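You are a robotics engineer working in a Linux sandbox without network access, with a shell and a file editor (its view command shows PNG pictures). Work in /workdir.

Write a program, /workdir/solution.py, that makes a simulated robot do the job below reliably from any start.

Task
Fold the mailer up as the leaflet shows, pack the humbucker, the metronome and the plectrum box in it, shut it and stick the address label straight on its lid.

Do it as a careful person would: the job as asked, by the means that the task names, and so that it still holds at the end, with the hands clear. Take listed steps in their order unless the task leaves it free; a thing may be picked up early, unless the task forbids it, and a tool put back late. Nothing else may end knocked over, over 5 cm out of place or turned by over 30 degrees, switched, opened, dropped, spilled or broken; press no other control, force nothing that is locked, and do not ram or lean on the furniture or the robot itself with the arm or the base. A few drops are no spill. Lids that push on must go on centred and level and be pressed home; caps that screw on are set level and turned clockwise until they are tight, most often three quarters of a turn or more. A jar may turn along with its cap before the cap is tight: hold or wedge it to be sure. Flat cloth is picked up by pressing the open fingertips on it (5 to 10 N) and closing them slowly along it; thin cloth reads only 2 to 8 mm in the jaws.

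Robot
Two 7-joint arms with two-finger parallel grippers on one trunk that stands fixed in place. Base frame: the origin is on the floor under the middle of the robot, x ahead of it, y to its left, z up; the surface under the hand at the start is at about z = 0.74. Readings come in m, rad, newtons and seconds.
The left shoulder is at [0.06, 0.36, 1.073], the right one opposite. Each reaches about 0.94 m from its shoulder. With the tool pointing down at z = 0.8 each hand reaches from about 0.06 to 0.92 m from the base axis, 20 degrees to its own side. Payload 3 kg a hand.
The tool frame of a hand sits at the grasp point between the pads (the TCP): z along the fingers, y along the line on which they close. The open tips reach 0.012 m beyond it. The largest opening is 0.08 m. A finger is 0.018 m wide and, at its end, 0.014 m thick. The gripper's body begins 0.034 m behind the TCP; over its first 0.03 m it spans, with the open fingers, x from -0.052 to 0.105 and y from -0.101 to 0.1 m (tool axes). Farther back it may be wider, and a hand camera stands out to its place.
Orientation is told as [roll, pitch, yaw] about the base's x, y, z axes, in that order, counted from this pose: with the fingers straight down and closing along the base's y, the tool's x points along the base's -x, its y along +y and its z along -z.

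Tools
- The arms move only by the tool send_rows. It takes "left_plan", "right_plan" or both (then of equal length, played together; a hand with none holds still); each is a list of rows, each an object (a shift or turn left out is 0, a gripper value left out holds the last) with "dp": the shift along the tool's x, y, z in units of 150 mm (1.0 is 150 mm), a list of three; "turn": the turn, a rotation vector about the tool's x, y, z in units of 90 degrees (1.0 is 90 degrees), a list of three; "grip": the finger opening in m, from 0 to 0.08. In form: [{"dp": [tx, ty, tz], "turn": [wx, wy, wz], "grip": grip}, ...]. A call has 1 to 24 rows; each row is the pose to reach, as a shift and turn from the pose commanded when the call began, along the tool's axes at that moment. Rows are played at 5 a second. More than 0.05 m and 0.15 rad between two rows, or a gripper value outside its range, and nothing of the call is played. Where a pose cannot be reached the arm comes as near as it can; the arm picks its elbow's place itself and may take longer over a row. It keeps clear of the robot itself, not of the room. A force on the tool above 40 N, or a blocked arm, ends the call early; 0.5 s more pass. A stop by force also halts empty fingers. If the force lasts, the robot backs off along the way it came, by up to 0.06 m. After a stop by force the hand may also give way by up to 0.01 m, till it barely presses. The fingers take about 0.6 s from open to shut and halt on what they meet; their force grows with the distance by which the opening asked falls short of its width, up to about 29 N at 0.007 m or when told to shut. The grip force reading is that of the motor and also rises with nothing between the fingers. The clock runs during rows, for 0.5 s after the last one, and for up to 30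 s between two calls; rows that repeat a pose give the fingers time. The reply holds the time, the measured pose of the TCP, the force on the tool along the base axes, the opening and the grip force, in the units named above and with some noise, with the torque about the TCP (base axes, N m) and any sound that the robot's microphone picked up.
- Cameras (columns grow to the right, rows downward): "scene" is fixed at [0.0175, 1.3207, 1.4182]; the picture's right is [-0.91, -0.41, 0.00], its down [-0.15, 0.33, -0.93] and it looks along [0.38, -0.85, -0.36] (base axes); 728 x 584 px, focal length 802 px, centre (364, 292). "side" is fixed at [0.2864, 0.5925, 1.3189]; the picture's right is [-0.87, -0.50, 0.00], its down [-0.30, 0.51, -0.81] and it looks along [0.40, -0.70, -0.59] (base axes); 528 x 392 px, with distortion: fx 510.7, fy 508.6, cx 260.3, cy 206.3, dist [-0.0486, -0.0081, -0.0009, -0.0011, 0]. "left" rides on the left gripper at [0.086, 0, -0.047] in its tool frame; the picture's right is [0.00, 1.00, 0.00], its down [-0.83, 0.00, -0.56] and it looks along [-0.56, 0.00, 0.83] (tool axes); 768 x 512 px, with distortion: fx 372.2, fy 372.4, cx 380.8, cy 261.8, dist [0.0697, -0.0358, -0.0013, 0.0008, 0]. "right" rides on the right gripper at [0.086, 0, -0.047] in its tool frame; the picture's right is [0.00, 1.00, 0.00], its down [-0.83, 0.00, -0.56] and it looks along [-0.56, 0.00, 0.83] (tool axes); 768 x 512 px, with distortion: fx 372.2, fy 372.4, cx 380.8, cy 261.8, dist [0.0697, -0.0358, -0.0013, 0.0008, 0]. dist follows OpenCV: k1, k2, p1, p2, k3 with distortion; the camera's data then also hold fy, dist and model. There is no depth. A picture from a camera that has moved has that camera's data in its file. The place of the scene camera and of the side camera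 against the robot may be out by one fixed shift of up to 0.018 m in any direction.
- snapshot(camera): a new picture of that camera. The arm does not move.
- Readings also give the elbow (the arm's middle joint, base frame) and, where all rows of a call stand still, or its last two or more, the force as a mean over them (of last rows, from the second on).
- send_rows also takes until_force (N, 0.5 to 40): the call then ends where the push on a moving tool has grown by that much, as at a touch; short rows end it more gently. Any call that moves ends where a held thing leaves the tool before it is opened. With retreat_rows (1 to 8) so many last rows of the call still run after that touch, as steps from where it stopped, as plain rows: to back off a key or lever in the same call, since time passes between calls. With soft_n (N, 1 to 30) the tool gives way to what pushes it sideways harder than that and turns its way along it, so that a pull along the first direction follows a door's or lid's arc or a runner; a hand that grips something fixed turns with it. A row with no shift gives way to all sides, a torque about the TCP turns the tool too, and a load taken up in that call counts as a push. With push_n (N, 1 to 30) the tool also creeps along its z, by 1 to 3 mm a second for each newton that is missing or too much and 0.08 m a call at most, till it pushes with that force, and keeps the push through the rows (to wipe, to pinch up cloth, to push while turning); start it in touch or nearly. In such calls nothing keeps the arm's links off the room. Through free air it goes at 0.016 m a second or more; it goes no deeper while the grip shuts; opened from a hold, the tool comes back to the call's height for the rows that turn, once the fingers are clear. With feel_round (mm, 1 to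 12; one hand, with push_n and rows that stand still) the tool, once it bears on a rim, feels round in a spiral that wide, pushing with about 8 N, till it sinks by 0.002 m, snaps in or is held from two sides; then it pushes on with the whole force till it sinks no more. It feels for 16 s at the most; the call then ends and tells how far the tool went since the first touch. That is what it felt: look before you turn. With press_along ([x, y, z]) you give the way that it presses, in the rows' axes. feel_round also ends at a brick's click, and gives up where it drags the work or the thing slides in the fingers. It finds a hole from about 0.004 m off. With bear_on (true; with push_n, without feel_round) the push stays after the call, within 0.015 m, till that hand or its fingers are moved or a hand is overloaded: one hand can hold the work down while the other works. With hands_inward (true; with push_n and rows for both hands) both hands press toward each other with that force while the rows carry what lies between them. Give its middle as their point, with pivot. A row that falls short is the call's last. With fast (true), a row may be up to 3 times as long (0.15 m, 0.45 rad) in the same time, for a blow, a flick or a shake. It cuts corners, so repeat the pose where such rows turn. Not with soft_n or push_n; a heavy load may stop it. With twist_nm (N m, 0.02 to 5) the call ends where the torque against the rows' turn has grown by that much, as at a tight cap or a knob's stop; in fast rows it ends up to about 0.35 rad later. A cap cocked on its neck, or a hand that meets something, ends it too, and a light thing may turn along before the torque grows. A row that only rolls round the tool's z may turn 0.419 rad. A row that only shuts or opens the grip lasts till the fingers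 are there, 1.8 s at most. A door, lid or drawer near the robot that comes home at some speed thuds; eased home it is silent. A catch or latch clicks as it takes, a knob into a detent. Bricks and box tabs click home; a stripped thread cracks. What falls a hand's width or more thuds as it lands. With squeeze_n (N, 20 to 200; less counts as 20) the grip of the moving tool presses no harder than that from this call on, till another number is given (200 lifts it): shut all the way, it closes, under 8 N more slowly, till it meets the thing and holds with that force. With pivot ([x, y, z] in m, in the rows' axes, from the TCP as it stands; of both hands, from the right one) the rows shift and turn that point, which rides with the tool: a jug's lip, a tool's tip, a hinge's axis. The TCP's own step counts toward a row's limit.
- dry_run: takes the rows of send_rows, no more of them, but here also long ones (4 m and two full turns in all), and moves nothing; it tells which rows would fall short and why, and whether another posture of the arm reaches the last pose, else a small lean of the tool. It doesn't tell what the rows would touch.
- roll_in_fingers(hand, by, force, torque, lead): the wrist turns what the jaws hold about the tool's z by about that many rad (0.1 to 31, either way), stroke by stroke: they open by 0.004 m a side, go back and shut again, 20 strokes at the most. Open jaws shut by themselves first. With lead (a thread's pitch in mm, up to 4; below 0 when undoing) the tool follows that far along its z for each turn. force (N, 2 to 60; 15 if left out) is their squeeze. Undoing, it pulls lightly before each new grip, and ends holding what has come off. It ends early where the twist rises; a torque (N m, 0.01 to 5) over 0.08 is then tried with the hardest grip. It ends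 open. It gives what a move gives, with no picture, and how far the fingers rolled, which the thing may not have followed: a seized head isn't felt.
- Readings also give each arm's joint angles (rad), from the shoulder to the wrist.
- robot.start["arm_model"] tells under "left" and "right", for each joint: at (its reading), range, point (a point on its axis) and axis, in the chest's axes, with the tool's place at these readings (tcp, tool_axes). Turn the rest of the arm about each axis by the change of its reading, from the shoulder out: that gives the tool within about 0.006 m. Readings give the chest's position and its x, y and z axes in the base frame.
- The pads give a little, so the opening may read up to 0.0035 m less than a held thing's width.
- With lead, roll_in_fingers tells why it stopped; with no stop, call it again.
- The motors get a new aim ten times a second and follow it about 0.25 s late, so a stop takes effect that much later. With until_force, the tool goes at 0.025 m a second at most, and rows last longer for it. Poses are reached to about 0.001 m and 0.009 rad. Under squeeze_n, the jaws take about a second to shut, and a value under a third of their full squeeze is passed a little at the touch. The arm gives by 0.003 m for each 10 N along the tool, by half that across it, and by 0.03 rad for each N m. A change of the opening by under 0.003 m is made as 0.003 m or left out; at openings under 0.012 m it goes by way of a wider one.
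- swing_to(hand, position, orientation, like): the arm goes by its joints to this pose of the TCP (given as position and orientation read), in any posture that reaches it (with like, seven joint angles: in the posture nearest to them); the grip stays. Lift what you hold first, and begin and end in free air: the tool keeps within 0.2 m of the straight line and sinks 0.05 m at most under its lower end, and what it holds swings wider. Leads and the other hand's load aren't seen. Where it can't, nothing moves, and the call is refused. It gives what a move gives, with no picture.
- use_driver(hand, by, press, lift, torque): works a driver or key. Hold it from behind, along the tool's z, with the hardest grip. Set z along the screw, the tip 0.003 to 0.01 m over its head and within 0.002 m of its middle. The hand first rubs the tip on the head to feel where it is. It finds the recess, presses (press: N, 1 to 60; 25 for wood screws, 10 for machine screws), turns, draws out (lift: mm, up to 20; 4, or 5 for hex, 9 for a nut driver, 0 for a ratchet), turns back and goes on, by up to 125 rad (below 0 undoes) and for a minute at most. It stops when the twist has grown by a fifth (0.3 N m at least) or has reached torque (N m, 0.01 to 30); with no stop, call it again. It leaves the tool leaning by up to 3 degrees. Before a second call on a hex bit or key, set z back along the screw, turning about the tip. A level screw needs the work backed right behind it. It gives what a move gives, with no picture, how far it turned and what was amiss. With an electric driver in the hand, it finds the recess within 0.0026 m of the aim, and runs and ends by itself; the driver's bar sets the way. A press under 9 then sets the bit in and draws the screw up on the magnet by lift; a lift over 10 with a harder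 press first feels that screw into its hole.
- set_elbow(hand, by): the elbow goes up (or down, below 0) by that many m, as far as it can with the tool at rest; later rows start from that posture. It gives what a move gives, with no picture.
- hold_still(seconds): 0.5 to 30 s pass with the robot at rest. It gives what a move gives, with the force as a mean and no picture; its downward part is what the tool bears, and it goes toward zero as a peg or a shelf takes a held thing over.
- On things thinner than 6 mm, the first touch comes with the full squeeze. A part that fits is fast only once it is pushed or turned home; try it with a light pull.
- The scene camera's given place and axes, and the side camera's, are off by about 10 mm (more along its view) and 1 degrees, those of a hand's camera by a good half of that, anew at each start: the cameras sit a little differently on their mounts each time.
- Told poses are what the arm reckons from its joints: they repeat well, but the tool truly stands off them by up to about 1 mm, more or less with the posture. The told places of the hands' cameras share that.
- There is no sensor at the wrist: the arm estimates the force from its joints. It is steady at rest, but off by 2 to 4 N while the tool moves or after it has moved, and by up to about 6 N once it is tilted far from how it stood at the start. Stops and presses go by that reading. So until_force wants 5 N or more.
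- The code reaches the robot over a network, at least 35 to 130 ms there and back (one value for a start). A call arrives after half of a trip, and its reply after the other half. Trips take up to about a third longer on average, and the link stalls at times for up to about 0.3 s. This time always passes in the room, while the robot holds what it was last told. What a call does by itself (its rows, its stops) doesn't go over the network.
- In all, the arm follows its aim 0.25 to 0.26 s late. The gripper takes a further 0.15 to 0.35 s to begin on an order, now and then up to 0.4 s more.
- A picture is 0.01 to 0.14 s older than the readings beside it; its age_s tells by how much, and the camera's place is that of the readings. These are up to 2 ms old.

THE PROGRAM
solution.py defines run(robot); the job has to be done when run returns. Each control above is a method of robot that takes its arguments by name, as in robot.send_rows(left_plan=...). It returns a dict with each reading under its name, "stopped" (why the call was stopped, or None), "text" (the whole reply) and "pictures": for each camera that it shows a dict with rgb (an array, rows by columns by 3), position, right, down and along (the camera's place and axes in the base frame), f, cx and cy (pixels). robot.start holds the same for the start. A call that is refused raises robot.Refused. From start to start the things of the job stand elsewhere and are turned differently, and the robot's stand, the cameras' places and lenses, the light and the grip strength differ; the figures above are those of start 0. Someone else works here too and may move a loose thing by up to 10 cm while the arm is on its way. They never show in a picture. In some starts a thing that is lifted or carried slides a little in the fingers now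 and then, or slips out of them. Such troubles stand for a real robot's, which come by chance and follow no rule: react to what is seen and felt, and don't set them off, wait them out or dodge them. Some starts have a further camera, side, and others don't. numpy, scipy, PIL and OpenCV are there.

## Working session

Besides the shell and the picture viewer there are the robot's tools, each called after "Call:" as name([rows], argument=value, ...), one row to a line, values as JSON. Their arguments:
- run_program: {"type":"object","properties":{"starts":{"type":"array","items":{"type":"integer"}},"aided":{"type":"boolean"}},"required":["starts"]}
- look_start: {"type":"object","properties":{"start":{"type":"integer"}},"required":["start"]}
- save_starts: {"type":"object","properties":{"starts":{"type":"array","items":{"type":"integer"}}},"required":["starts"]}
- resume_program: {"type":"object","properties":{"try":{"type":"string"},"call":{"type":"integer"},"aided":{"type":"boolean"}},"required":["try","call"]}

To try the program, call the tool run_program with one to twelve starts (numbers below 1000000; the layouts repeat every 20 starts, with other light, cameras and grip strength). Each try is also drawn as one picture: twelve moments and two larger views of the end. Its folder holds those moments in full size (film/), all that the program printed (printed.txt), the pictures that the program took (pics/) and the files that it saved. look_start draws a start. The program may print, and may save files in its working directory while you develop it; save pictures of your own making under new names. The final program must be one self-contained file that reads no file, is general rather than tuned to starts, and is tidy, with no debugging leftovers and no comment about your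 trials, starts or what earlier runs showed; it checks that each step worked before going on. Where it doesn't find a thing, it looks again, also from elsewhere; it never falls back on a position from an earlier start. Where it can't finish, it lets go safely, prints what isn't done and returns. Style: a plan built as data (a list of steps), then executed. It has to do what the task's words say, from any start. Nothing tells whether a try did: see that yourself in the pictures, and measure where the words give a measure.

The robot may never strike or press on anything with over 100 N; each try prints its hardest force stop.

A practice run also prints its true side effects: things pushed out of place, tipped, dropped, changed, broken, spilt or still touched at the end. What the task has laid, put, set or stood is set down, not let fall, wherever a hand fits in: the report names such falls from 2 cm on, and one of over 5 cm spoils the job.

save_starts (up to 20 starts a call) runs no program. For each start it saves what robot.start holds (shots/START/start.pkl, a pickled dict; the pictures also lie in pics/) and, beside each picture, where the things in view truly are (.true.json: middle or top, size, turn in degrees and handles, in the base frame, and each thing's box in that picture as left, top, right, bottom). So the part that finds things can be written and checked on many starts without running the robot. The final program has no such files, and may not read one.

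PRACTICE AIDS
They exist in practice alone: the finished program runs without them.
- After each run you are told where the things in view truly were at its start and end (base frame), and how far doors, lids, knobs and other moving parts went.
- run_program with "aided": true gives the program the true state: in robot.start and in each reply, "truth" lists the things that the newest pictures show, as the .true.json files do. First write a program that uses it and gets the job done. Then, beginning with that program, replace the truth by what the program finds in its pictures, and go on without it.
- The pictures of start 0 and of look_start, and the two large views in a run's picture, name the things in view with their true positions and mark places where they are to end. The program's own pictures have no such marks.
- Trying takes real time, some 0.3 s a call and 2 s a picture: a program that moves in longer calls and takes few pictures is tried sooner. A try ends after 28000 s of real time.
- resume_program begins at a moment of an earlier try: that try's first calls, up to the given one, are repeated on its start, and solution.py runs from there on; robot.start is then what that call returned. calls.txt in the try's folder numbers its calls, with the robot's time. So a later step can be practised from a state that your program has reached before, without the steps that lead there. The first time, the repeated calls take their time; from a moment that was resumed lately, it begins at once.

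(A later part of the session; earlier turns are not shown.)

Call:
run_program(starts=[27,29,71,43,36,50,38,21], aided=true)

```text
start 27: the program ran to its end; ended at 202 s after 158 calls; force stops 1, the hardest at 40 N; side effects: none; picture: runs/074_start27/film.png
truly, at the start (base frame, m): mailer middle [0.446, -0.116, 0.741], turned -113.0 degrees; humbucker middle [0.549, 0.197, 0.75], turned 87.0 degrees; mailer inside top [0.449, -0.118, 0.743], turned -113.0 degrees; metronome middle [0.435, 0.356, 0.749], turned 5.0 degrees; plectrum box middle [0.611, 0.312, 0.749], turned -25.0 degrees; address label middle [0.581, -0.386, 0.816], turned -61.0 degrees; mailer right back ear middle [0.471, -0.254, 0.741], turned to 0.0 degrees (shut 90.0, open 0.0); mailer right outer wall middle [0.397, -0.232, 0.741], turned to -0.0 degrees (shut 90.0, open 0.0); mailer right lid wing middle [0.547, -0.274, 0.741], turned to 0.0 degrees (shut 90.0, open 0.0); mailer right wall top middle [0.386, -0.259, 0.741], turned to -0.0 degrees (shut 90.0, open 0.0); mailer back wall middle [0.518, -0.147, 0.741], turned to -0.0 degrees (shut 90.0, open 0.0); mailer right inner wall middle [0.374, -0.286, 0.741], turned to 0.0 degrees (shut 90.0, open 0.0); mailer lid middle [0.588, -0.176, 0.741], turned to -0.0 degrees (shut 90.0, open 0.0); label feeder middle [0.628, -0.36, 0.777], turned -61.0 degrees; power plug middle [0.537, 0.401, 0.745], turned 90.0 degrees; mailer right front ear middle [0.33, -0.195, 0.741], turned to -0.0 degrees (shut 90.0, open 0.0)
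truly, at the end (base frame, m): mailer middle [0.446, -0.116, 0.741], turned -113.0 degrees; humbucker middle [0.549, 0.197, 0.75], turned 87.0 degrees; mailer inside top [0.449, -0.118, 0.743], turned -113.0 degrees; metronome middle [0.435, 0.356, 0.749], turned 5.0 degrees; plectrum box middle [0.611, 0.312, 0.749], turned -25.0 degrees; address label middle [0.581, -0.386, 0.816], turned -61.0 degrees; mailer right back ear middle [0.471, -0.254, 0.741], turned to 0.0 degrees (shut 90.0, open 0.0); mailer right lid wing middle [0.547, -0.274, 0.741], turned to 0.0 degrees (shut 90.0, open 0.0); mailer right outer wall middle [0.397, -0.232, 0.741], turned to -0.0 degrees (shut 90.0, open 0.0); mailer right wall top middle [0.386, -0.259, 0.741], turned to -0.0 degrees (shut 90.0, open 0.0); mailer back wall middle [0.518, -0.147, 0.741], turned to -0.0 degrees (shut 90.0, open 0.0); mailer right inner wall middle [0.374, -0.286, 0.741], turned to 0.0 degrees (shut 90.0, open 0.0); mailer lid middle [0.588, -0.176, 0.741], turned to -0.0 degrees (shut 90.0, open 0.0); label feeder middle [0.628, -0.36, 0.777], turned -61.0 degrees; mailer right front ear middle [0.33, -0.195, 0.741], turned to -0.0 degrees (shut 90.0, open 0.0); power plug middle [0.537, 0.401, 0.745], turned 90.0 degrees
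truly, parts that move: mailer right back ear turns from 90 (shut) to 0 (open) degrees: 0 at the start, 0 to 0 on the way, 0 at the end; mailer right outer wall turns from 90 (shut) to 0 (open) degrees: -0 at the start, -0 to -0 on the way, -0 at the end; mailer right lid wing turns from 90 (shut) to 0 (open) degrees: 0 at the start, 0 to 0 on the way, 0 at the end; mailer right wall top turns from 90 (shut) to 0 (open) degrees: -0 at the start, -0 to -0 on the way, -0 at the end; mailer back wall turns from 90 (shut) to 0 (open) degrees: -0 at the start, -0 to -0 on the way, -0 at the end; mailer right inner wall turns from 90 (shut) to 0 (open) degrees: 0 at the start, 0 to 0 on the way, 0 at the end; mailer lid turns from 90 (shut) to 0 (open) degrees: -0 at the start, -0 to -0 on the way, -0 at the end; mailer right front ear turns from 90 (shut) to 0 (open) degrees: -0 at the start, -0 to -0 on the way, -0 at the end

start 29: the program ran to its end; ended at 984 s after 558 calls; force stops 0; side effects: none; picture: runs/074_start29/film.png
truly, at the start (base frame, m): mailer middle [0.509, -0.061, 0.741], turned 40.0 degrees; humbucker middle [0.526, 0.279, 0.75], turned -17.0 degrees; mailer inside top [0.507, -0.058, 0.743], turned 40.0 degrees; metronome middle [0.417, 0.269, 0.749], turned -151.0 degrees; plectrum box middle [0.742, 0.317, 0.749], turned -160.0 degrees; address label middle [0.631, -0.321, 0.816], turned -90.0 degrees; label feeder middle [0.684, -0.321, 0.777], turned -90.0 degrees; mailer front wall middle [0.56, -0.12, 0.741], turned to 0.0 degrees (shut 90.0, open 0.0); power plug middle [0.587, 0.451, 0.745], turned 90.0 degrees; power plug middle [0.587, 0.493, 0.745], turned 90.0 degrees; mailer right front ear middle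 [0.648, -0.043, 0.741], turned to -0.0 degrees (shut 90.0, open 0.0); mailer left front ear middle [0.47, -0.195, 0.741], turned to -0.0 degrees (shut 90.0, open 0.0); power lead middle [0.475, 0.472, 0.742]; patch plug middle [0.594, 0.537, 0.746], turned 90.0 degrees; leaflet middle [0.909, -0.086, 0.873], turned -93.0 degrees; patch plug middle [0.594, 0.579, 0.746], turned 90.0 degrees
truly, at the end (base frame, m): mailer middle [0.646, 0.061, 0.741], turned -88.0 degrees; humbucker middle [0.652, 0.065, 0.753], turned 2.0 degrees; mailer inside top [0.65, 0.061, 0.743], turned -88.0 degrees; metronome middle [0.647, 0.126, 0.752], turned -170.0 degrees; plectrum box middle [0.672, -0.004, 0.752], turned 180.0 degrees; address label middle [0.631, -0.321, 0.816], turned -90.0 degrees; mailer right lid wing middle [0.664, -0.044, 0.83], turned to -4.9 degrees (shut 90.0, open 0.0); mailer left lid wing middle [0.644, 0.148, 0.815], turned to 89.4 degrees (shut 90.0, open 0.0); mailer left wall top middle [0.643, 0.156, 0.795], turned to 88.1 degrees (shut 90.0, open 0.0); mailer tuck flap middle [0.618, 0.06, 0.885], turned to -32.0 degrees (shut 90.0, open 0.0); mailer right wall top middle [0.648, -0.034, 0.794], turned to 94.8 degrees (shut 90.0, open 0.0); mailer left front ear middle [0.614, 0.155, 0.766], turned to 89.4 degrees (shut 90.0, open 0.0); mailer right front ear middle [0.619, -0.035, 0.766], turned to 89.4 degrees (shut 90.0, open 0.0); mailer left outer wall middle [0.643, 0.16, 0.768], turned to 89.5 degrees (shut 90.0, open 0.0); mailer left inner wall middle [0.643, 0.152, 0.769], turned to 91.1 degrees (shut 90.0, open 0.0); mailer right outer wall middle [0.648, -0.037, 0.768], turned to 89.5 degrees (shut 90.0, open 0.0)
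truly, parts that move: mailer front wall turns from 90 (shut) to 0 (open) degrees: 0 at the start, -2.7 to 134.8 on the way, 90.5 at the end; mailer right front ear turns from 90 (shut) to 0 (open) degrees: -0 at the start, -0.2 to 149.7 on the way, 89.4 at the end; mailer left front ear turns from 90 (shut) to 0 (open) degrees: -0 at the start, -1.4 to 154.8 on the way, 89.4 at the end; mailer right outer wall turns from 90 (shut) to 0 (open) degrees: -0 at the start, -0 to 90.5 on the way, 89.5 at the end; mailer left outer wall turns from 90 (shut) to 0 (open) degrees: -0 at the start, -0.4 to 90.6 on the way, 89.5 at the end; mailer right lid wing turns from 90 (shut) to 0 (open) degrees: 0 at the start, -24.8 to 0.1 on the way, -4.9 at the end; mailer right wall top turns from 90 (shut) to 0 (open) degrees: -0 at the start, -0 to 99.3 on the way, 94.8 at the end; mailer tuck flap turns from 90 (shut) to 0 (open) degrees: -0 at the start, -57.9 to 1.4 on the way, -32 at the end

start 71: the program ran to its end; ended at 1147 s after 699 calls; force stops 0; side effects: none; picture: runs/074_start71/film.png
truly, at the start (base frame, m): mailer middle [0.375, 0.01, 0.741], turned -116.0 degrees; humbucker middle [0.59, 0.361, 0.75], turned 70.0 degrees; mailer inside top [0.378, 0.008, 0.743], turned -116.0 degrees; metronome middle [0.535, 0.266, 0.749], turned -12.0 degrees; plectrum box middle [0.439, 0.265, 0.749], turned -18.0 degrees; address label middle [0.543, -0.342, 0.816], turned -123.0 degrees; leaflet middle [0.792, -0.112, 0.873], turned -90.0 degrees; power plug middle [0.487, 0.451, 0.745], turned 90.0 degrees; power plug middle [0.487, 0.493, 0.745], turned 90.0 degrees; mailer left inner wall middle [0.454, 0.176, 0.741], turned to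 0.0 degrees (shut 90.0, open 0.0); mailer left wall top middle [0.442, 0.15, 0.741], turned to -0.0 degrees (shut 90.0, open 0.0); patch plug middle [0.494, 0.537, 0.746], turned 90.0 degrees; mailer tuck flap middle [0.58, -0.088, 0.741], turned to -0.0 degrees (shut 90.0, open 0.0); mailer left outer wall middle [0.429, 0.123, 0.741], turned to -0.0 degrees (shut 90.0, open 0.0); mailer left back ear middle [0.495, 0.083, 0.741], turned to 0.0 degrees (shut 90.0, open 0.0); power lead middle [0.375, 0.472, 0.742]
truly, at the end (base frame, m): mailer middle [0.515, 0.063, 0.741], turned -91.0 degrees; humbucker middle [0.516, 0.06, 0.753], turned 179.0 degrees; mailer inside top [0.519, 0.063, 0.743], turned -91.0 degrees; metronome middle [0.519, 0.108, 0.752], turned -1.0 degrees; plectrum box middle [0.519, 0.005, 0.752], turned -1.0 degrees; address label middle [0.515, 0.045, 0.794], turned -91.0 degrees; mailer right wall top middle [0.513, -0.033, 0.795], turned to 89.7 degrees (shut 90.0, open 0.0); mailer right outer wall middle [0.513, -0.036, 0.768], turned to 89.5 degrees (shut 90.0, open 0.0); mailer right lid wing middle [0.514, -0.021, 0.773], turned to 101.4 degrees (shut 90.0, open 0.0); mailer right inner wall middle [0.513, -0.029, 0.769], turned to 89.6 degrees (shut 90.0, open 0.0); mailer right front ear middle [0.484, -0.032, 0.767], turned to 89.4 degrees (shut 90.0, open 0.0); mailer right back ear middle [0.542, -0.033, 0.766], turned to 89.4 degrees (shut 90.0, open 0.0); mailer lid middle [0.515, 0.063, 0.792], turned to 91.5 degrees (shut 90.0, open 0.0); power plug middle [0.487, 0.451, 0.745], turned 90.0 degrees; power plug middle [0.487, 0.493, 0.745], turned 90.0 degrees; mailer back wall middle [0.565, 0.062, 0.768], turned to 91.1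 degrees (shut 90.0, open 0.0)
truly, parts that move: mailer left inner wall turns from 90 (shut) to 0 (open) degrees: 0 at the start, -0.1 to 111 on the way, 84.4 at the end; mailer left wall top turns from 90 (shut) to 0 (open) degrees: -0 at the start, -0.7 to 95.4 on the way, 94.8 at the end; mailer tuck flap turns from 90 (shut) to 0 (open) degrees: -0 at the start, -4.8 to 113.3 on the way, 88 at the end; mailer left outer wall turns from 90 (shut) to 0 (open) degrees: -0 at the start, -1.3 to 90.6 on the way, 89.5 at the end; mailer left back ear turns from 90 (shut) to 0 (open) degrees: 0 at the start, -6 to 140.9 on the way, 89.4 at the end; mailer left front ear turns from 90 (shut) to 0 (open) degrees: -0 at the start, -1.8 to 150 on the way, 89.4 at the end; mailer lid turns from 90 (shut) to 0 (open) degrees: -0 at the start, -4 to 91.5 on the way, 91.5 at the end; mailer right lid wing turns from 90 (shut) to 0 (open) degrees: 0 at the start, 0 to 172 on the way, 101.4 at the end

start 43: the program ran to its end; ended at 867 s after 528 calls; force stops 0; side effects: none; picture: runs/074_start43/film.png
truly, at the start (base frame, m): mailer middle [0.458, -0.035, 0.741], turned -88.0 degrees; humbucker middle [0.415, 0.229, 0.75], turned -148.0 degrees; mailer inside top [0.462, -0.035, 0.743], turned -88.0 degrees; metronome middle [0.59, 0.279, 0.749], turned -172.0 degrees; plectrum box middle [0.541, 0.181, 0.749], turned 37.0 degrees; address label middle [0.454, -0.343, 0.816], turned -96.0 degrees; power plug middle [0.537, 0.451, 0.745], turned 90.0 degrees; label feeder middle [0.506, -0.349, 0.777], turned -96.0 degrees; power plug middle [0.537, 0.493, 0.745], turned 90.0 degrees; mailer right back ear middle [0.538, -0.15,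 0.741], turned to 0.0 degrees (shut 90.0, open 0.0); mailer right lid wing middle [0.617, -0.136, 0.741], turned to 0.0 degrees (shut 90.0, open 0.0); mailer right inner wall middle [0.464, -0.219, 0.741], turned to 0.0 degrees (shut 90.0, open 0.0); power lead middle [0.425, 0.472, 0.742]; mailer right wall top middle [0.463, -0.19, 0.741], turned to -0.0 degrees (shut 90.0, open 0.0); mailer right outer wall middle [0.462, -0.16, 0.741], turned to -0.0 degrees (shut 90.0, open 0.0); mailer left inner wall middle [0.451, 0.148, 0.741], turned to 0.0 degrees (shut 90.0, open 0.0)
truly, at the end (base frame, m): mailer middle [0.547, 0.058, 0.807], turned -88.0 degrees; humbucker middle [0.58, 0.076, 0.761], turned 2.0 degrees; mailer inside top [0.548, 0.058, 0.803], turned -88.0 degrees; metronome middle [0.594, 0.119, 0.757], turned 2.0 degrees; plectrum box middle [0.582, 0.003, 0.758], turned -178.0 degrees; address label middle [0.454, -0.343, 0.816], turned -96.0 degrees; mailer left front ear middle [0.577, 0.154, 0.827], turned to 89.4 degrees (shut 90.0, open 0.0); mailer right front ear middle [0.583, -0.036, 0.827], turned to 89.4 degrees (shut 90.0, open 0.0); mailer left outer wall middle [0.57, 0.157, 0.799], turned to 89.5 degrees (shut 90.0, open 0.0); mailer right outer wall middle [0.576, -0.04, 0.799], turned to 89.5 degrees (shut 90.0, open 0.0); mailer left inner wall middle [0.57, 0.15, 0.799], turned to 85.1 degrees (shut 90.0, open 0.0); mailer front wall middle [0.588, 0.059, 0.848], turned to 89.9 degrees (shut 90.0, open 0.0); mailer right inner wall middle [0.576, -0.032, 0.799], turned to 84.4 degrees (shut 90.0, open 0.0); mailer left wall top middle [0.595, 0.155, 0.791], turned to 94.1 degrees (shut 90.0, open 0.0); mailer right wall top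 middle [0.601, -0.035, 0.791], turned to 94.8 degrees (shut 90.0, open 0.0); mailer left back ear middle [0.559, 0.154, 0.771], turned to 89.4 degrees (shut 90.0, open 0.0)
truly, parts that move: mailer right back ear turns from 90 (shut) to 0 (open) degrees: 0 at the start, -0.9 to 149.1 on the way, 89.4 at the end; mailer right lid wing turns from 90 (shut) to 0 (open) degrees: 0 at the start, -9.3 to 0.1 on the way, -1.1 at the end; mailer right inner wall turns from 90 (shut) to 0 (open) degrees: 0 at the start, -0.1 to 108.7 on the way, 84.4 at the end; mailer right wall top turns from 90 (shut) to 0 (open) degrees: -0 at the start, -0 to 99.4 on the way, 94.8 at the end; mailer right outer wall turns from 90 (shut) to 0 (open) degrees: -0 at the start, -0 to 90.5 on the way, 89.5 at the end; mailer left inner wall turns from 90 (shut) to 0 (open) degrees: 0 at the start, 0 to 112.6 on the way, 85.1 at the end; mailer left wall top turns from 90 (shut) to 0 (open) degrees: -0 at the start, -0.7 to 94.4 on the way, 94.1 at the end; mailer left outer wall turns from 90 (shut) to 0 (open) degrees: -0 at the start, -0.5 to 90.5 on the way, 89.5 at the end

start 36: the program ran to its end; ended at 929 s after 524 calls; force stops 0; side effects: none; picture: runs/074_start36/film.png
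truly, at the start (base frame, m): mailer middle [0.567, -0.014, 0.741], turned 96.0 degrees; humbucker middle [0.402, 0.231, 0.75], turned -131.0 degrees; mailer inside top [0.563, -0.014, 0.743], turned 96.0 degrees; metronome middle [0.55, 0.338, 0.749], turned 68.0 degrees; plectrum box middle [0.652, 0.233, 0.749], turned -86.0 degrees; address label middle [0.423, -0.272, 0.816], turned -91.0 degrees; power plug middle [0.537, 0.401, 0.745], turned 90.0 degrees; power plug middle [0.537, 0.443, 0.745], turned 90.0 degrees; mailer right inner wall middle [0.549, 0.169, 0.741], turned to 0.0 degrees (shut 90.0, open 0.0); patch plug middle [0.544, 0.487, 0.746], turned 90.0 degrees; mailer right wall top middle [0.552, 0.14, 0.741], turned to -0.0 degrees (shut 90.0, open 0.0); label feeder middle [0.476, -0.273, 0.777], turned -91.0 degrees; power lead middle [0.425, 0.422, 0.742]; mailer left inner wall middle [0.585, -0.197, 0.741], turned to 0.0 degrees (shut 90.0, open 0.0); mailer right front ear middle [0.632, 0.11, 0.741], turned to -0.0 degrees (shut 90.0, open 0.0); mailer right outer wall middle [0.555, 0.11, 0.741], turned to -0.0 degrees (shut 90.0, open 0.0)
truly, at the end (base frame, m): mailer middle [0.533, 0.043, 0.812], turned -85.0 degrees; humbucker middle [0.574, 0.066, 0.758], turned 5.0 degrees; mailer inside top [0.533, 0.042, 0.808], turned -85.0 degrees; metronome middle [0.584, 0.11, 0.752], turned -175.0 degrees; plectrum box middle [0.564, -0.018, 0.758], turned -175.0 degrees; address label middle [0.423, -0.272, 0.816], turned -91.0 degrees; mailer right front ear middle [0.577, -0.049, 0.827], turned to 89.4 degrees (shut 90.0, open 0.0); mailer left front ear middle [0.56, 0.14, 0.827], turned to 89.4 degrees (shut 90.0, open 0.0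); mailer right outer wall middle [0.565, -0.054, 0.8], turned to 89.5 degrees (shut 90.0, open 0.0); mailer right inner wall middle [0.565, -0.046, 0.8], turned to 84.3 degrees (shut 90.0, open 0.0); mailer front wall middle [0.58, 0.047, 0.846], turned to 89.8 degrees (shut 90.0, open 0.0); mailer left outer wall middle [0.548, 0.143, 0.8], turned to 89.5 degrees (shut 90.0, open 0.0); mailer right wall top middle [0.588, -0.048, 0.788], turned to 94.9 degrees (shut 90.0, open 0.0); mailer left inner wall middle [0.549, 0.136, 0.8], turned to 85.9 degrees (shut 90.0, open 0.0); mailer left wall top middle [0.571, 0.141, 0.788], turned to 93.3 degrees (shut 90.0, open 0.0); mailer right back ear middle [0.551, -0.051, 0.774], turned to 89.4 degrees (shut 90.0, open 0.0)
truly, parts that move: mailer right inner wall turns from 90 (shut) to 0 (open) degrees: 0 at the start, 0 to 106.3 on the way, 84.3 at the end; mailer right wall top turns from 90 (shut) to 0 (open) degrees: -0 at the start, -0.1 to 99.5 on the way, 94.9 at the end; mailer left inner wall turns from 90 (shut) to 0 (open) degrees: 0 at the start, 0 to 111 on the way, 85.9 at the end; mailer right front ear turns from 90 (shut) to 0 (open) degrees: -0 at the start, -0.2 to 153.8 on the way, 89.4 at the end; mailer right outer wall turns from 90 (shut) to 0 (open) degrees: -0 at the start, -0.9 to 90.5 on the way, 89.5 at the end; mailer left wall top turns from 90 (shut) to 0 (open) degrees: -0 at the start, -0.7 to 93.8 on the way, 93.3 at the end; mailer left outer wall turns from 90 (shut) to 0 (open) degrees: -0 at the start, -0.3 to 90.6 on the way, 89.5 at the end; mailer left front ear turns from 90 (shut) to 0 (open) degrees: -0 at the start, -1.4 to 147 on the way, 89.4 at the end

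start 50: the program ran to its end; ended at 848 s after 560 calls; force stops 3, the hardest at 40 N; side effects: none; picture: runs/074_start50/film.png
truly, at the start (base frame, m): mailer middle [0.551, -0.023, 0.741], turned -121.0 degrees; humbucker middle [0.472, 0.196, 0.75], turned 29.0 degrees; mailer inside top [0.555, -0.025, 0.743], turned -121.0 degrees; metronome middle [0.501, 0.335, 0.749], turned 74.0 degrees; plectrum box middle [0.65, 0.274, 0.749], turned -156.0 degrees; address label middle [0.629, -0.36, 0.816], turned -70.0 degrees; mailer right back ear middle [0.555, -0.163, 0.741], turned to 0.0 degrees (shut 90.0, open 0.0); power plug middle [0.587, 0.451, 0.745], turned 90.0 degrees; mailer back wall middle [0.618, -0.064, 0.741], turned to -0.0 degrees (shut 90.0, open 0.0); mailer right lid wing middle [0.628, -0.195, 0.741], turned to 0.0 degrees (shut 90.0, open 0.0); mailer right outer wall middle [0.486, -0.13, 0.741], turned to -0.0 degrees (shut 90.0, open 0.0); power plug middle [0.587, 0.493, 0.745], turned 90.0 degrees; mailer right wall top middle [0.47, -0.155, 0.741], turned to -0.0 degrees (shut 90.0, open 0.0); mailer lid middle [0.683, -0.104, 0.741], turned to -0.0 degrees (shut 90.0, open 0.0); mailer right inner wall middle [0.455, -0.18, 0.741], turned to 0.0 degrees (shut 90.0, open 0.0); power lead middle [0.475, 0.472, 0.742]
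truly, at the end (base frame, m): mailer middle [0.522, 0.056, 0.741], turned -89.0 degrees; humbucker middle [0.522, 0.058, 0.753], turned 1.0 degrees; mailer inside top [0.526, 0.056, 0.743], turned -89.0 degrees; metronome middle [0.525, 0.118, 0.752], turned 179.0 degrees; plectrum box middle [0.527, 0.0, 0.752], turned -177.0 degrees; address label middle [0.629, -0.36, 0.816], turned -70.0 degrees; mailer left lid wing middle [0.568, 0.163, 0.845], turned to -1.1 degrees (shut 90.0, open 0.0); mailer right lid wing middle [0.571, -0.049, 0.845], turned to 0.0 degrees (shut 90.0, open 0.0); mailer tuck flap middle [0.563, 0.057, 0.917], turned to -0.5 degrees (shut 90.0, open 0.0); mailer left wall top middle [0.52, 0.152, 0.795], turned to 85.4 degrees (shut 90.0, open 0.0); mailer right wall top middle [0.523, -0.039, 0.795], turned to 89.7 degrees (shut 90.0, open 0.0); mailer right front ear middle [0.494, -0.039, 0.767], turned to 89.4 degrees (shut 90.0, open 0.0); mailer left front ear middle [0.491, 0.151, 0.767], turned to 89.4 degrees (shut 90.0, open 0.0); mailer right outer wall middle [0.523, -0.042, 0.768], turned to 89.5 degrees (shut 90.0, open 0.0); mailer left outer wall middle [0.52, 0.155, 0.768], turned to 89.5 degrees (shut 90.0, open 0.0); mailer left inner wall middle [0.52, 0.148, 0.769], turned to 93.8 degrees (shut 90.0, open 0.0)
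truly, parts that move: mailer right back ear turns from 90 (shut) to 0 (open) degrees: 0 at the start, -1 to 146.1 on the way, 89.4 at the end; mailer back wall turns from 90 (shut) to 0 (open) degrees: -0 at the start, -0.2 to 90.6 on the way, 89 at the end; mailer right lid wing turns from 90 (shut) to 0 (open) degrees: 0 at the start, 0 to 0.1 on the way, 0 at the end; mailer right outer wall turns from 90 (shut) to 0 (open) degrees: -0 at the start, -0 to 90.5 on the way, 89.5 at the end; mailer right wall top turns from 90 (shut) to 0 (open) degrees: -0 at the start, -0.5 to 99.2 on the way, 89.7 at the end; mailer lid turns from 90 (shut) to 0 (open) degrees: -0 at the start, -0 to 21.6 on the way, 6.3 at the end; mailer right inner wall turns from 90 (shut) to 0 (open) degrees: 0 at the start, -0.3 to 108.2 on the way, 89.5 at the end; mailer right front ear turns from 90 (shut) to 0 (open) degrees: -0 at the start, -0 to 154.9 on the way, 89.4 at the end

start 38: the program ran to its end; ended at 764 s after 481 calls; force stops 1, the hardest at 40 N; side effects: none; picture: runs/074_start38/film.png
truly, at the start (base frame, m): mailer middle [0.435, 0.084, 0.741], turned -160.0 degrees; humbucker middle [0.349, 0.23, 0.75], turned -87.0 degrees; mailer inside top [0.437, 0.081, 0.743], turned -160.0 degrees; metronome middle [0.416, 0.315, 0.749], turned -84.0 degrees; plectrum box middle [0.304, 0.37, 0.749], turned 167.0 degrees; address label middle [0.423, -0.335, 0.816], turned -93.0 degrees; power plug middle [0.487, 0.493, 0.745], turned 90.0 degrees; power plug middle [0.487, 0.451, 0.745], turned 90.0 degrees; patch plug middle [0.494, 0.537, 0.746], turned 90.0 degrees; mailer tuck flap middle [0.513, -0.129, 0.741], turned to -0.0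 degrees (shut 90.0, open 0.0); mailer lid middle [0.488, -0.061, 0.741], turned to -0.0 degrees (shut 90.0, open 0.0); patch plug middle [0.494, 0.579, 0.746], turned 90.0 degrees; mailer left lid wing middle [0.588, -0.025, 0.741], turned to 0.0 degrees (shut 90.0, open 0.0); power lead middle [0.375, 0.472, 0.742]; mailer back wall middle [0.462, 0.011, 0.741], turned to -0.0 degrees (shut 90.0, open 0.0); power plug middle [0.487, 0.623, 0.745], turned 90.0 degrees
truly, at the end (base frame, m): mailer middle [0.515, 0.061, 0.741], turned -91.0 degrees; humbucker middle [0.392, 0.4, 0.75], turned 15.0 degrees; mailer inside top [0.519, 0.061, 0.743], turned -91.0 degrees; metronome middle [0.52, 0.101, 0.752], turned -2.0 degrees; plectrum box middle [0.304, 0.37, 0.749], turned 167.0 degrees; address label middle [0.423, -0.335, 0.816], turned -93.0 degrees; mailer right lid wing middle [0.559, -0.046, 0.845], turned to 0.1 degrees (shut 90.0, open 0.0); mailer left lid wing middle [0.564, 0.166, 0.845], turned to 0.0 degrees (shut 90.0, open 0.0); mailer tuck flap middle [0.553, 0.06, 0.916], turned to -0.4 degrees (shut 90.0, open 0.0); mailer left wall top middle [0.517, 0.156, 0.795], turned to 85.7 degrees (shut 90.0, open 0.0); mailer right wall top middle [0.513, -0.034, 0.794], turned to 90.6 degrees (shut 90.0, open 0.0); mailer left outer wall middle [0.517, 0.159, 0.768], turned to 89.5 degrees (shut 90.0, open 0.0); mailer right outer wall middle [0.513, -0.038, 0.768], turned to 89.5 degrees (shut 90.0, open 0.0); mailer left inner wall middle [0.517, 0.152, 0.769], turned to 93.4 degrees (shut 90.0, open 0.0); mailer right inner wall middle [0.513, -0.031, 0.769], turned to 88.6 degrees (shut 90.0, open 0.0); mailer left front ear middle [0.488, 0.157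, 0.767], turned to 89.4 degrees (shut 90.0, open 0.0)
truly, parts that move: mailer tuck flap turns from 90 (shut) to 0 (open) degrees: -0 at the start, -0.4 to 3.5 on the way, -0.4 at the end; mailer lid turns from 90 (shut) to 0 (open) degrees: -0 at the start, -0.1 to 24 on the way, 7.6 at the end; mailer left lid wing turns from 90 (shut) to 0 (open) degrees: 0 at the start, 0 to 0 on the way, 0 at the end; mailer back wall turns from 90 (shut) to 0 (open) degrees: -0 at the start, -0 to 90 on the way, 89.1 at the end; mailer right lid wing turns from 90 (shut) to 0 (open) degrees: 0 at the start, 0 to 0.1 on the way, 0.1 at the end; mailer left back ear turns from 90 (shut) to 0 (open) degrees: 0 at the start, -4.4 to 139.7 on the way, 89.4 at the end; mailer front wall turns from 90 (shut) to 0 (open) degrees: 0 at the start, -2.3 to 135.5 on the way, 89.8 at the end; mailer left front ear turns from 90 (shut) to 0 (open) degrees: -0 at the start, -2.1 to 154.2 on the way, 89.4 at the end

start 21: the program ran to its end; ended at 874 s after 540 calls; force stops 1, the hardest at 40 N; side effects: po mailer on the floor; picture: runs/074_start21/film.png
truly, at the start (base frame, m): mailer middle [0.521, -0.018, 0.741], turned -91.0 degrees; humbucker middle [0.586, 0.333, 0.75], turned 125.0 degrees; mailer inside top [0.525, -0.018, 0.743], turned -91.0 degrees; metronome middle [0.635, 0.217, 0.749], turned 26.0 degrees; plectrum box middle [0.737, 0.342, 0.749], turned 141.0 degrees; address label middle [0.647, -0.33, 0.816], turned -109.0 degrees; mailer right back ear middle [0.594, -0.137, 0.741], turned to 0.0 degrees (shut 90.0, open 0.0); mailer right lid wing middle [0.673, -0.128, 0.741], turned to 0.0 degrees (shut 90.0, open 0.0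); mailer right outer wall middle [0.518, -0.143, 0.741], turned to -0.0 degrees (shut 90.0, open 0.0); mailer right wall top middle [0.517, -0.172, 0.741], turned to 0.0 degrees (shut 90.0, open 0.0); mailer right inner wall middle [0.516, -0.201, 0.741], turned to 0.0 degrees (shut 90.0, open 0.0); mailer left inner wall middle [0.526, 0.166, 0.741], turned to 0.0 degrees (shut 90.0, open 0.0); mailer back wall middle [0.599, -0.02, 0.741], turned to -0.0 degrees (shut 90.0, open 0.0); mailer left wall top middle [0.525, 0.137, 0.741], turned to 0.0 degrees (shut 90.0, open 0.0); mailer lid middle [0.675, -0.022, 0.741], turned to -0.0 degrees (shut 90.0, open 0.0); mailer right front ear middle [0.441, -0.133, 0.741], turned to -0.0 degrees (shut 90.0, open 0.0)
truly, at the end (base frame, m): mailer middle [0.306, 0.06, 0.053], turned -108.0 degrees; humbucker middle [0.335, 0.035, 0.041], turned -164.0 degrees; metronome middle [0.336, 0.109, 0.035], turned 158.0 degrees; plectrum box middle [0.301, -0.005, 0.028], turned -31.0 degrees; address label middle [0.647, -0.33, 0.816], turned -109.0 degrees; label feeder middle [0.697, -0.347, 0.777], turned -109.0 degrees; power lead middle [0.575, 0.472, 0.742]; power plug middle [0.687, 0.451, 0.745], turned 90.0 degrees
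truly, parts that move: mailer right back ear turns from 90 (shut) to 0 (open) degrees: 0 at the start, -0.9 to 146.1 on the way, 89.4 at the end; mailer right lid wing turns from 90 (shut) to 0 (open) degrees: 0 at the start, -15.8 to 0 on the way, -1.4 at the end; mailer right outer wall turns from 90 (shut) to 0 (open) degrees: -0 at the start, -0 to 90.5 on the way, 89.5 at the end; mailer right wall top turns from 90 (shut) to 0 (open) degrees: 0 at the start, 0 to 99.5 on the way, 94.9 at the end; mailer right inner wall turns from 90 (shut) to 0 (open) degrees: 0 at the start, 0 to 111.6 on the way, 84.3 at the end; mailer left inner wall turns from 90 (shut) to 0 (open) degrees: 0 at the start, 0 to 111 on the way, 84.3 at the end; mailer back wall turns from 90 (shut) to 0 (open) degrees: -0 at the start, -1.2 to 90.3 on the way, 89 at the end; mailer left wall top turns from 90 (shut) to 0 (open) degrees: 0 at the start, -0.7 to 95.5 on the way, 94.9 at the end
```

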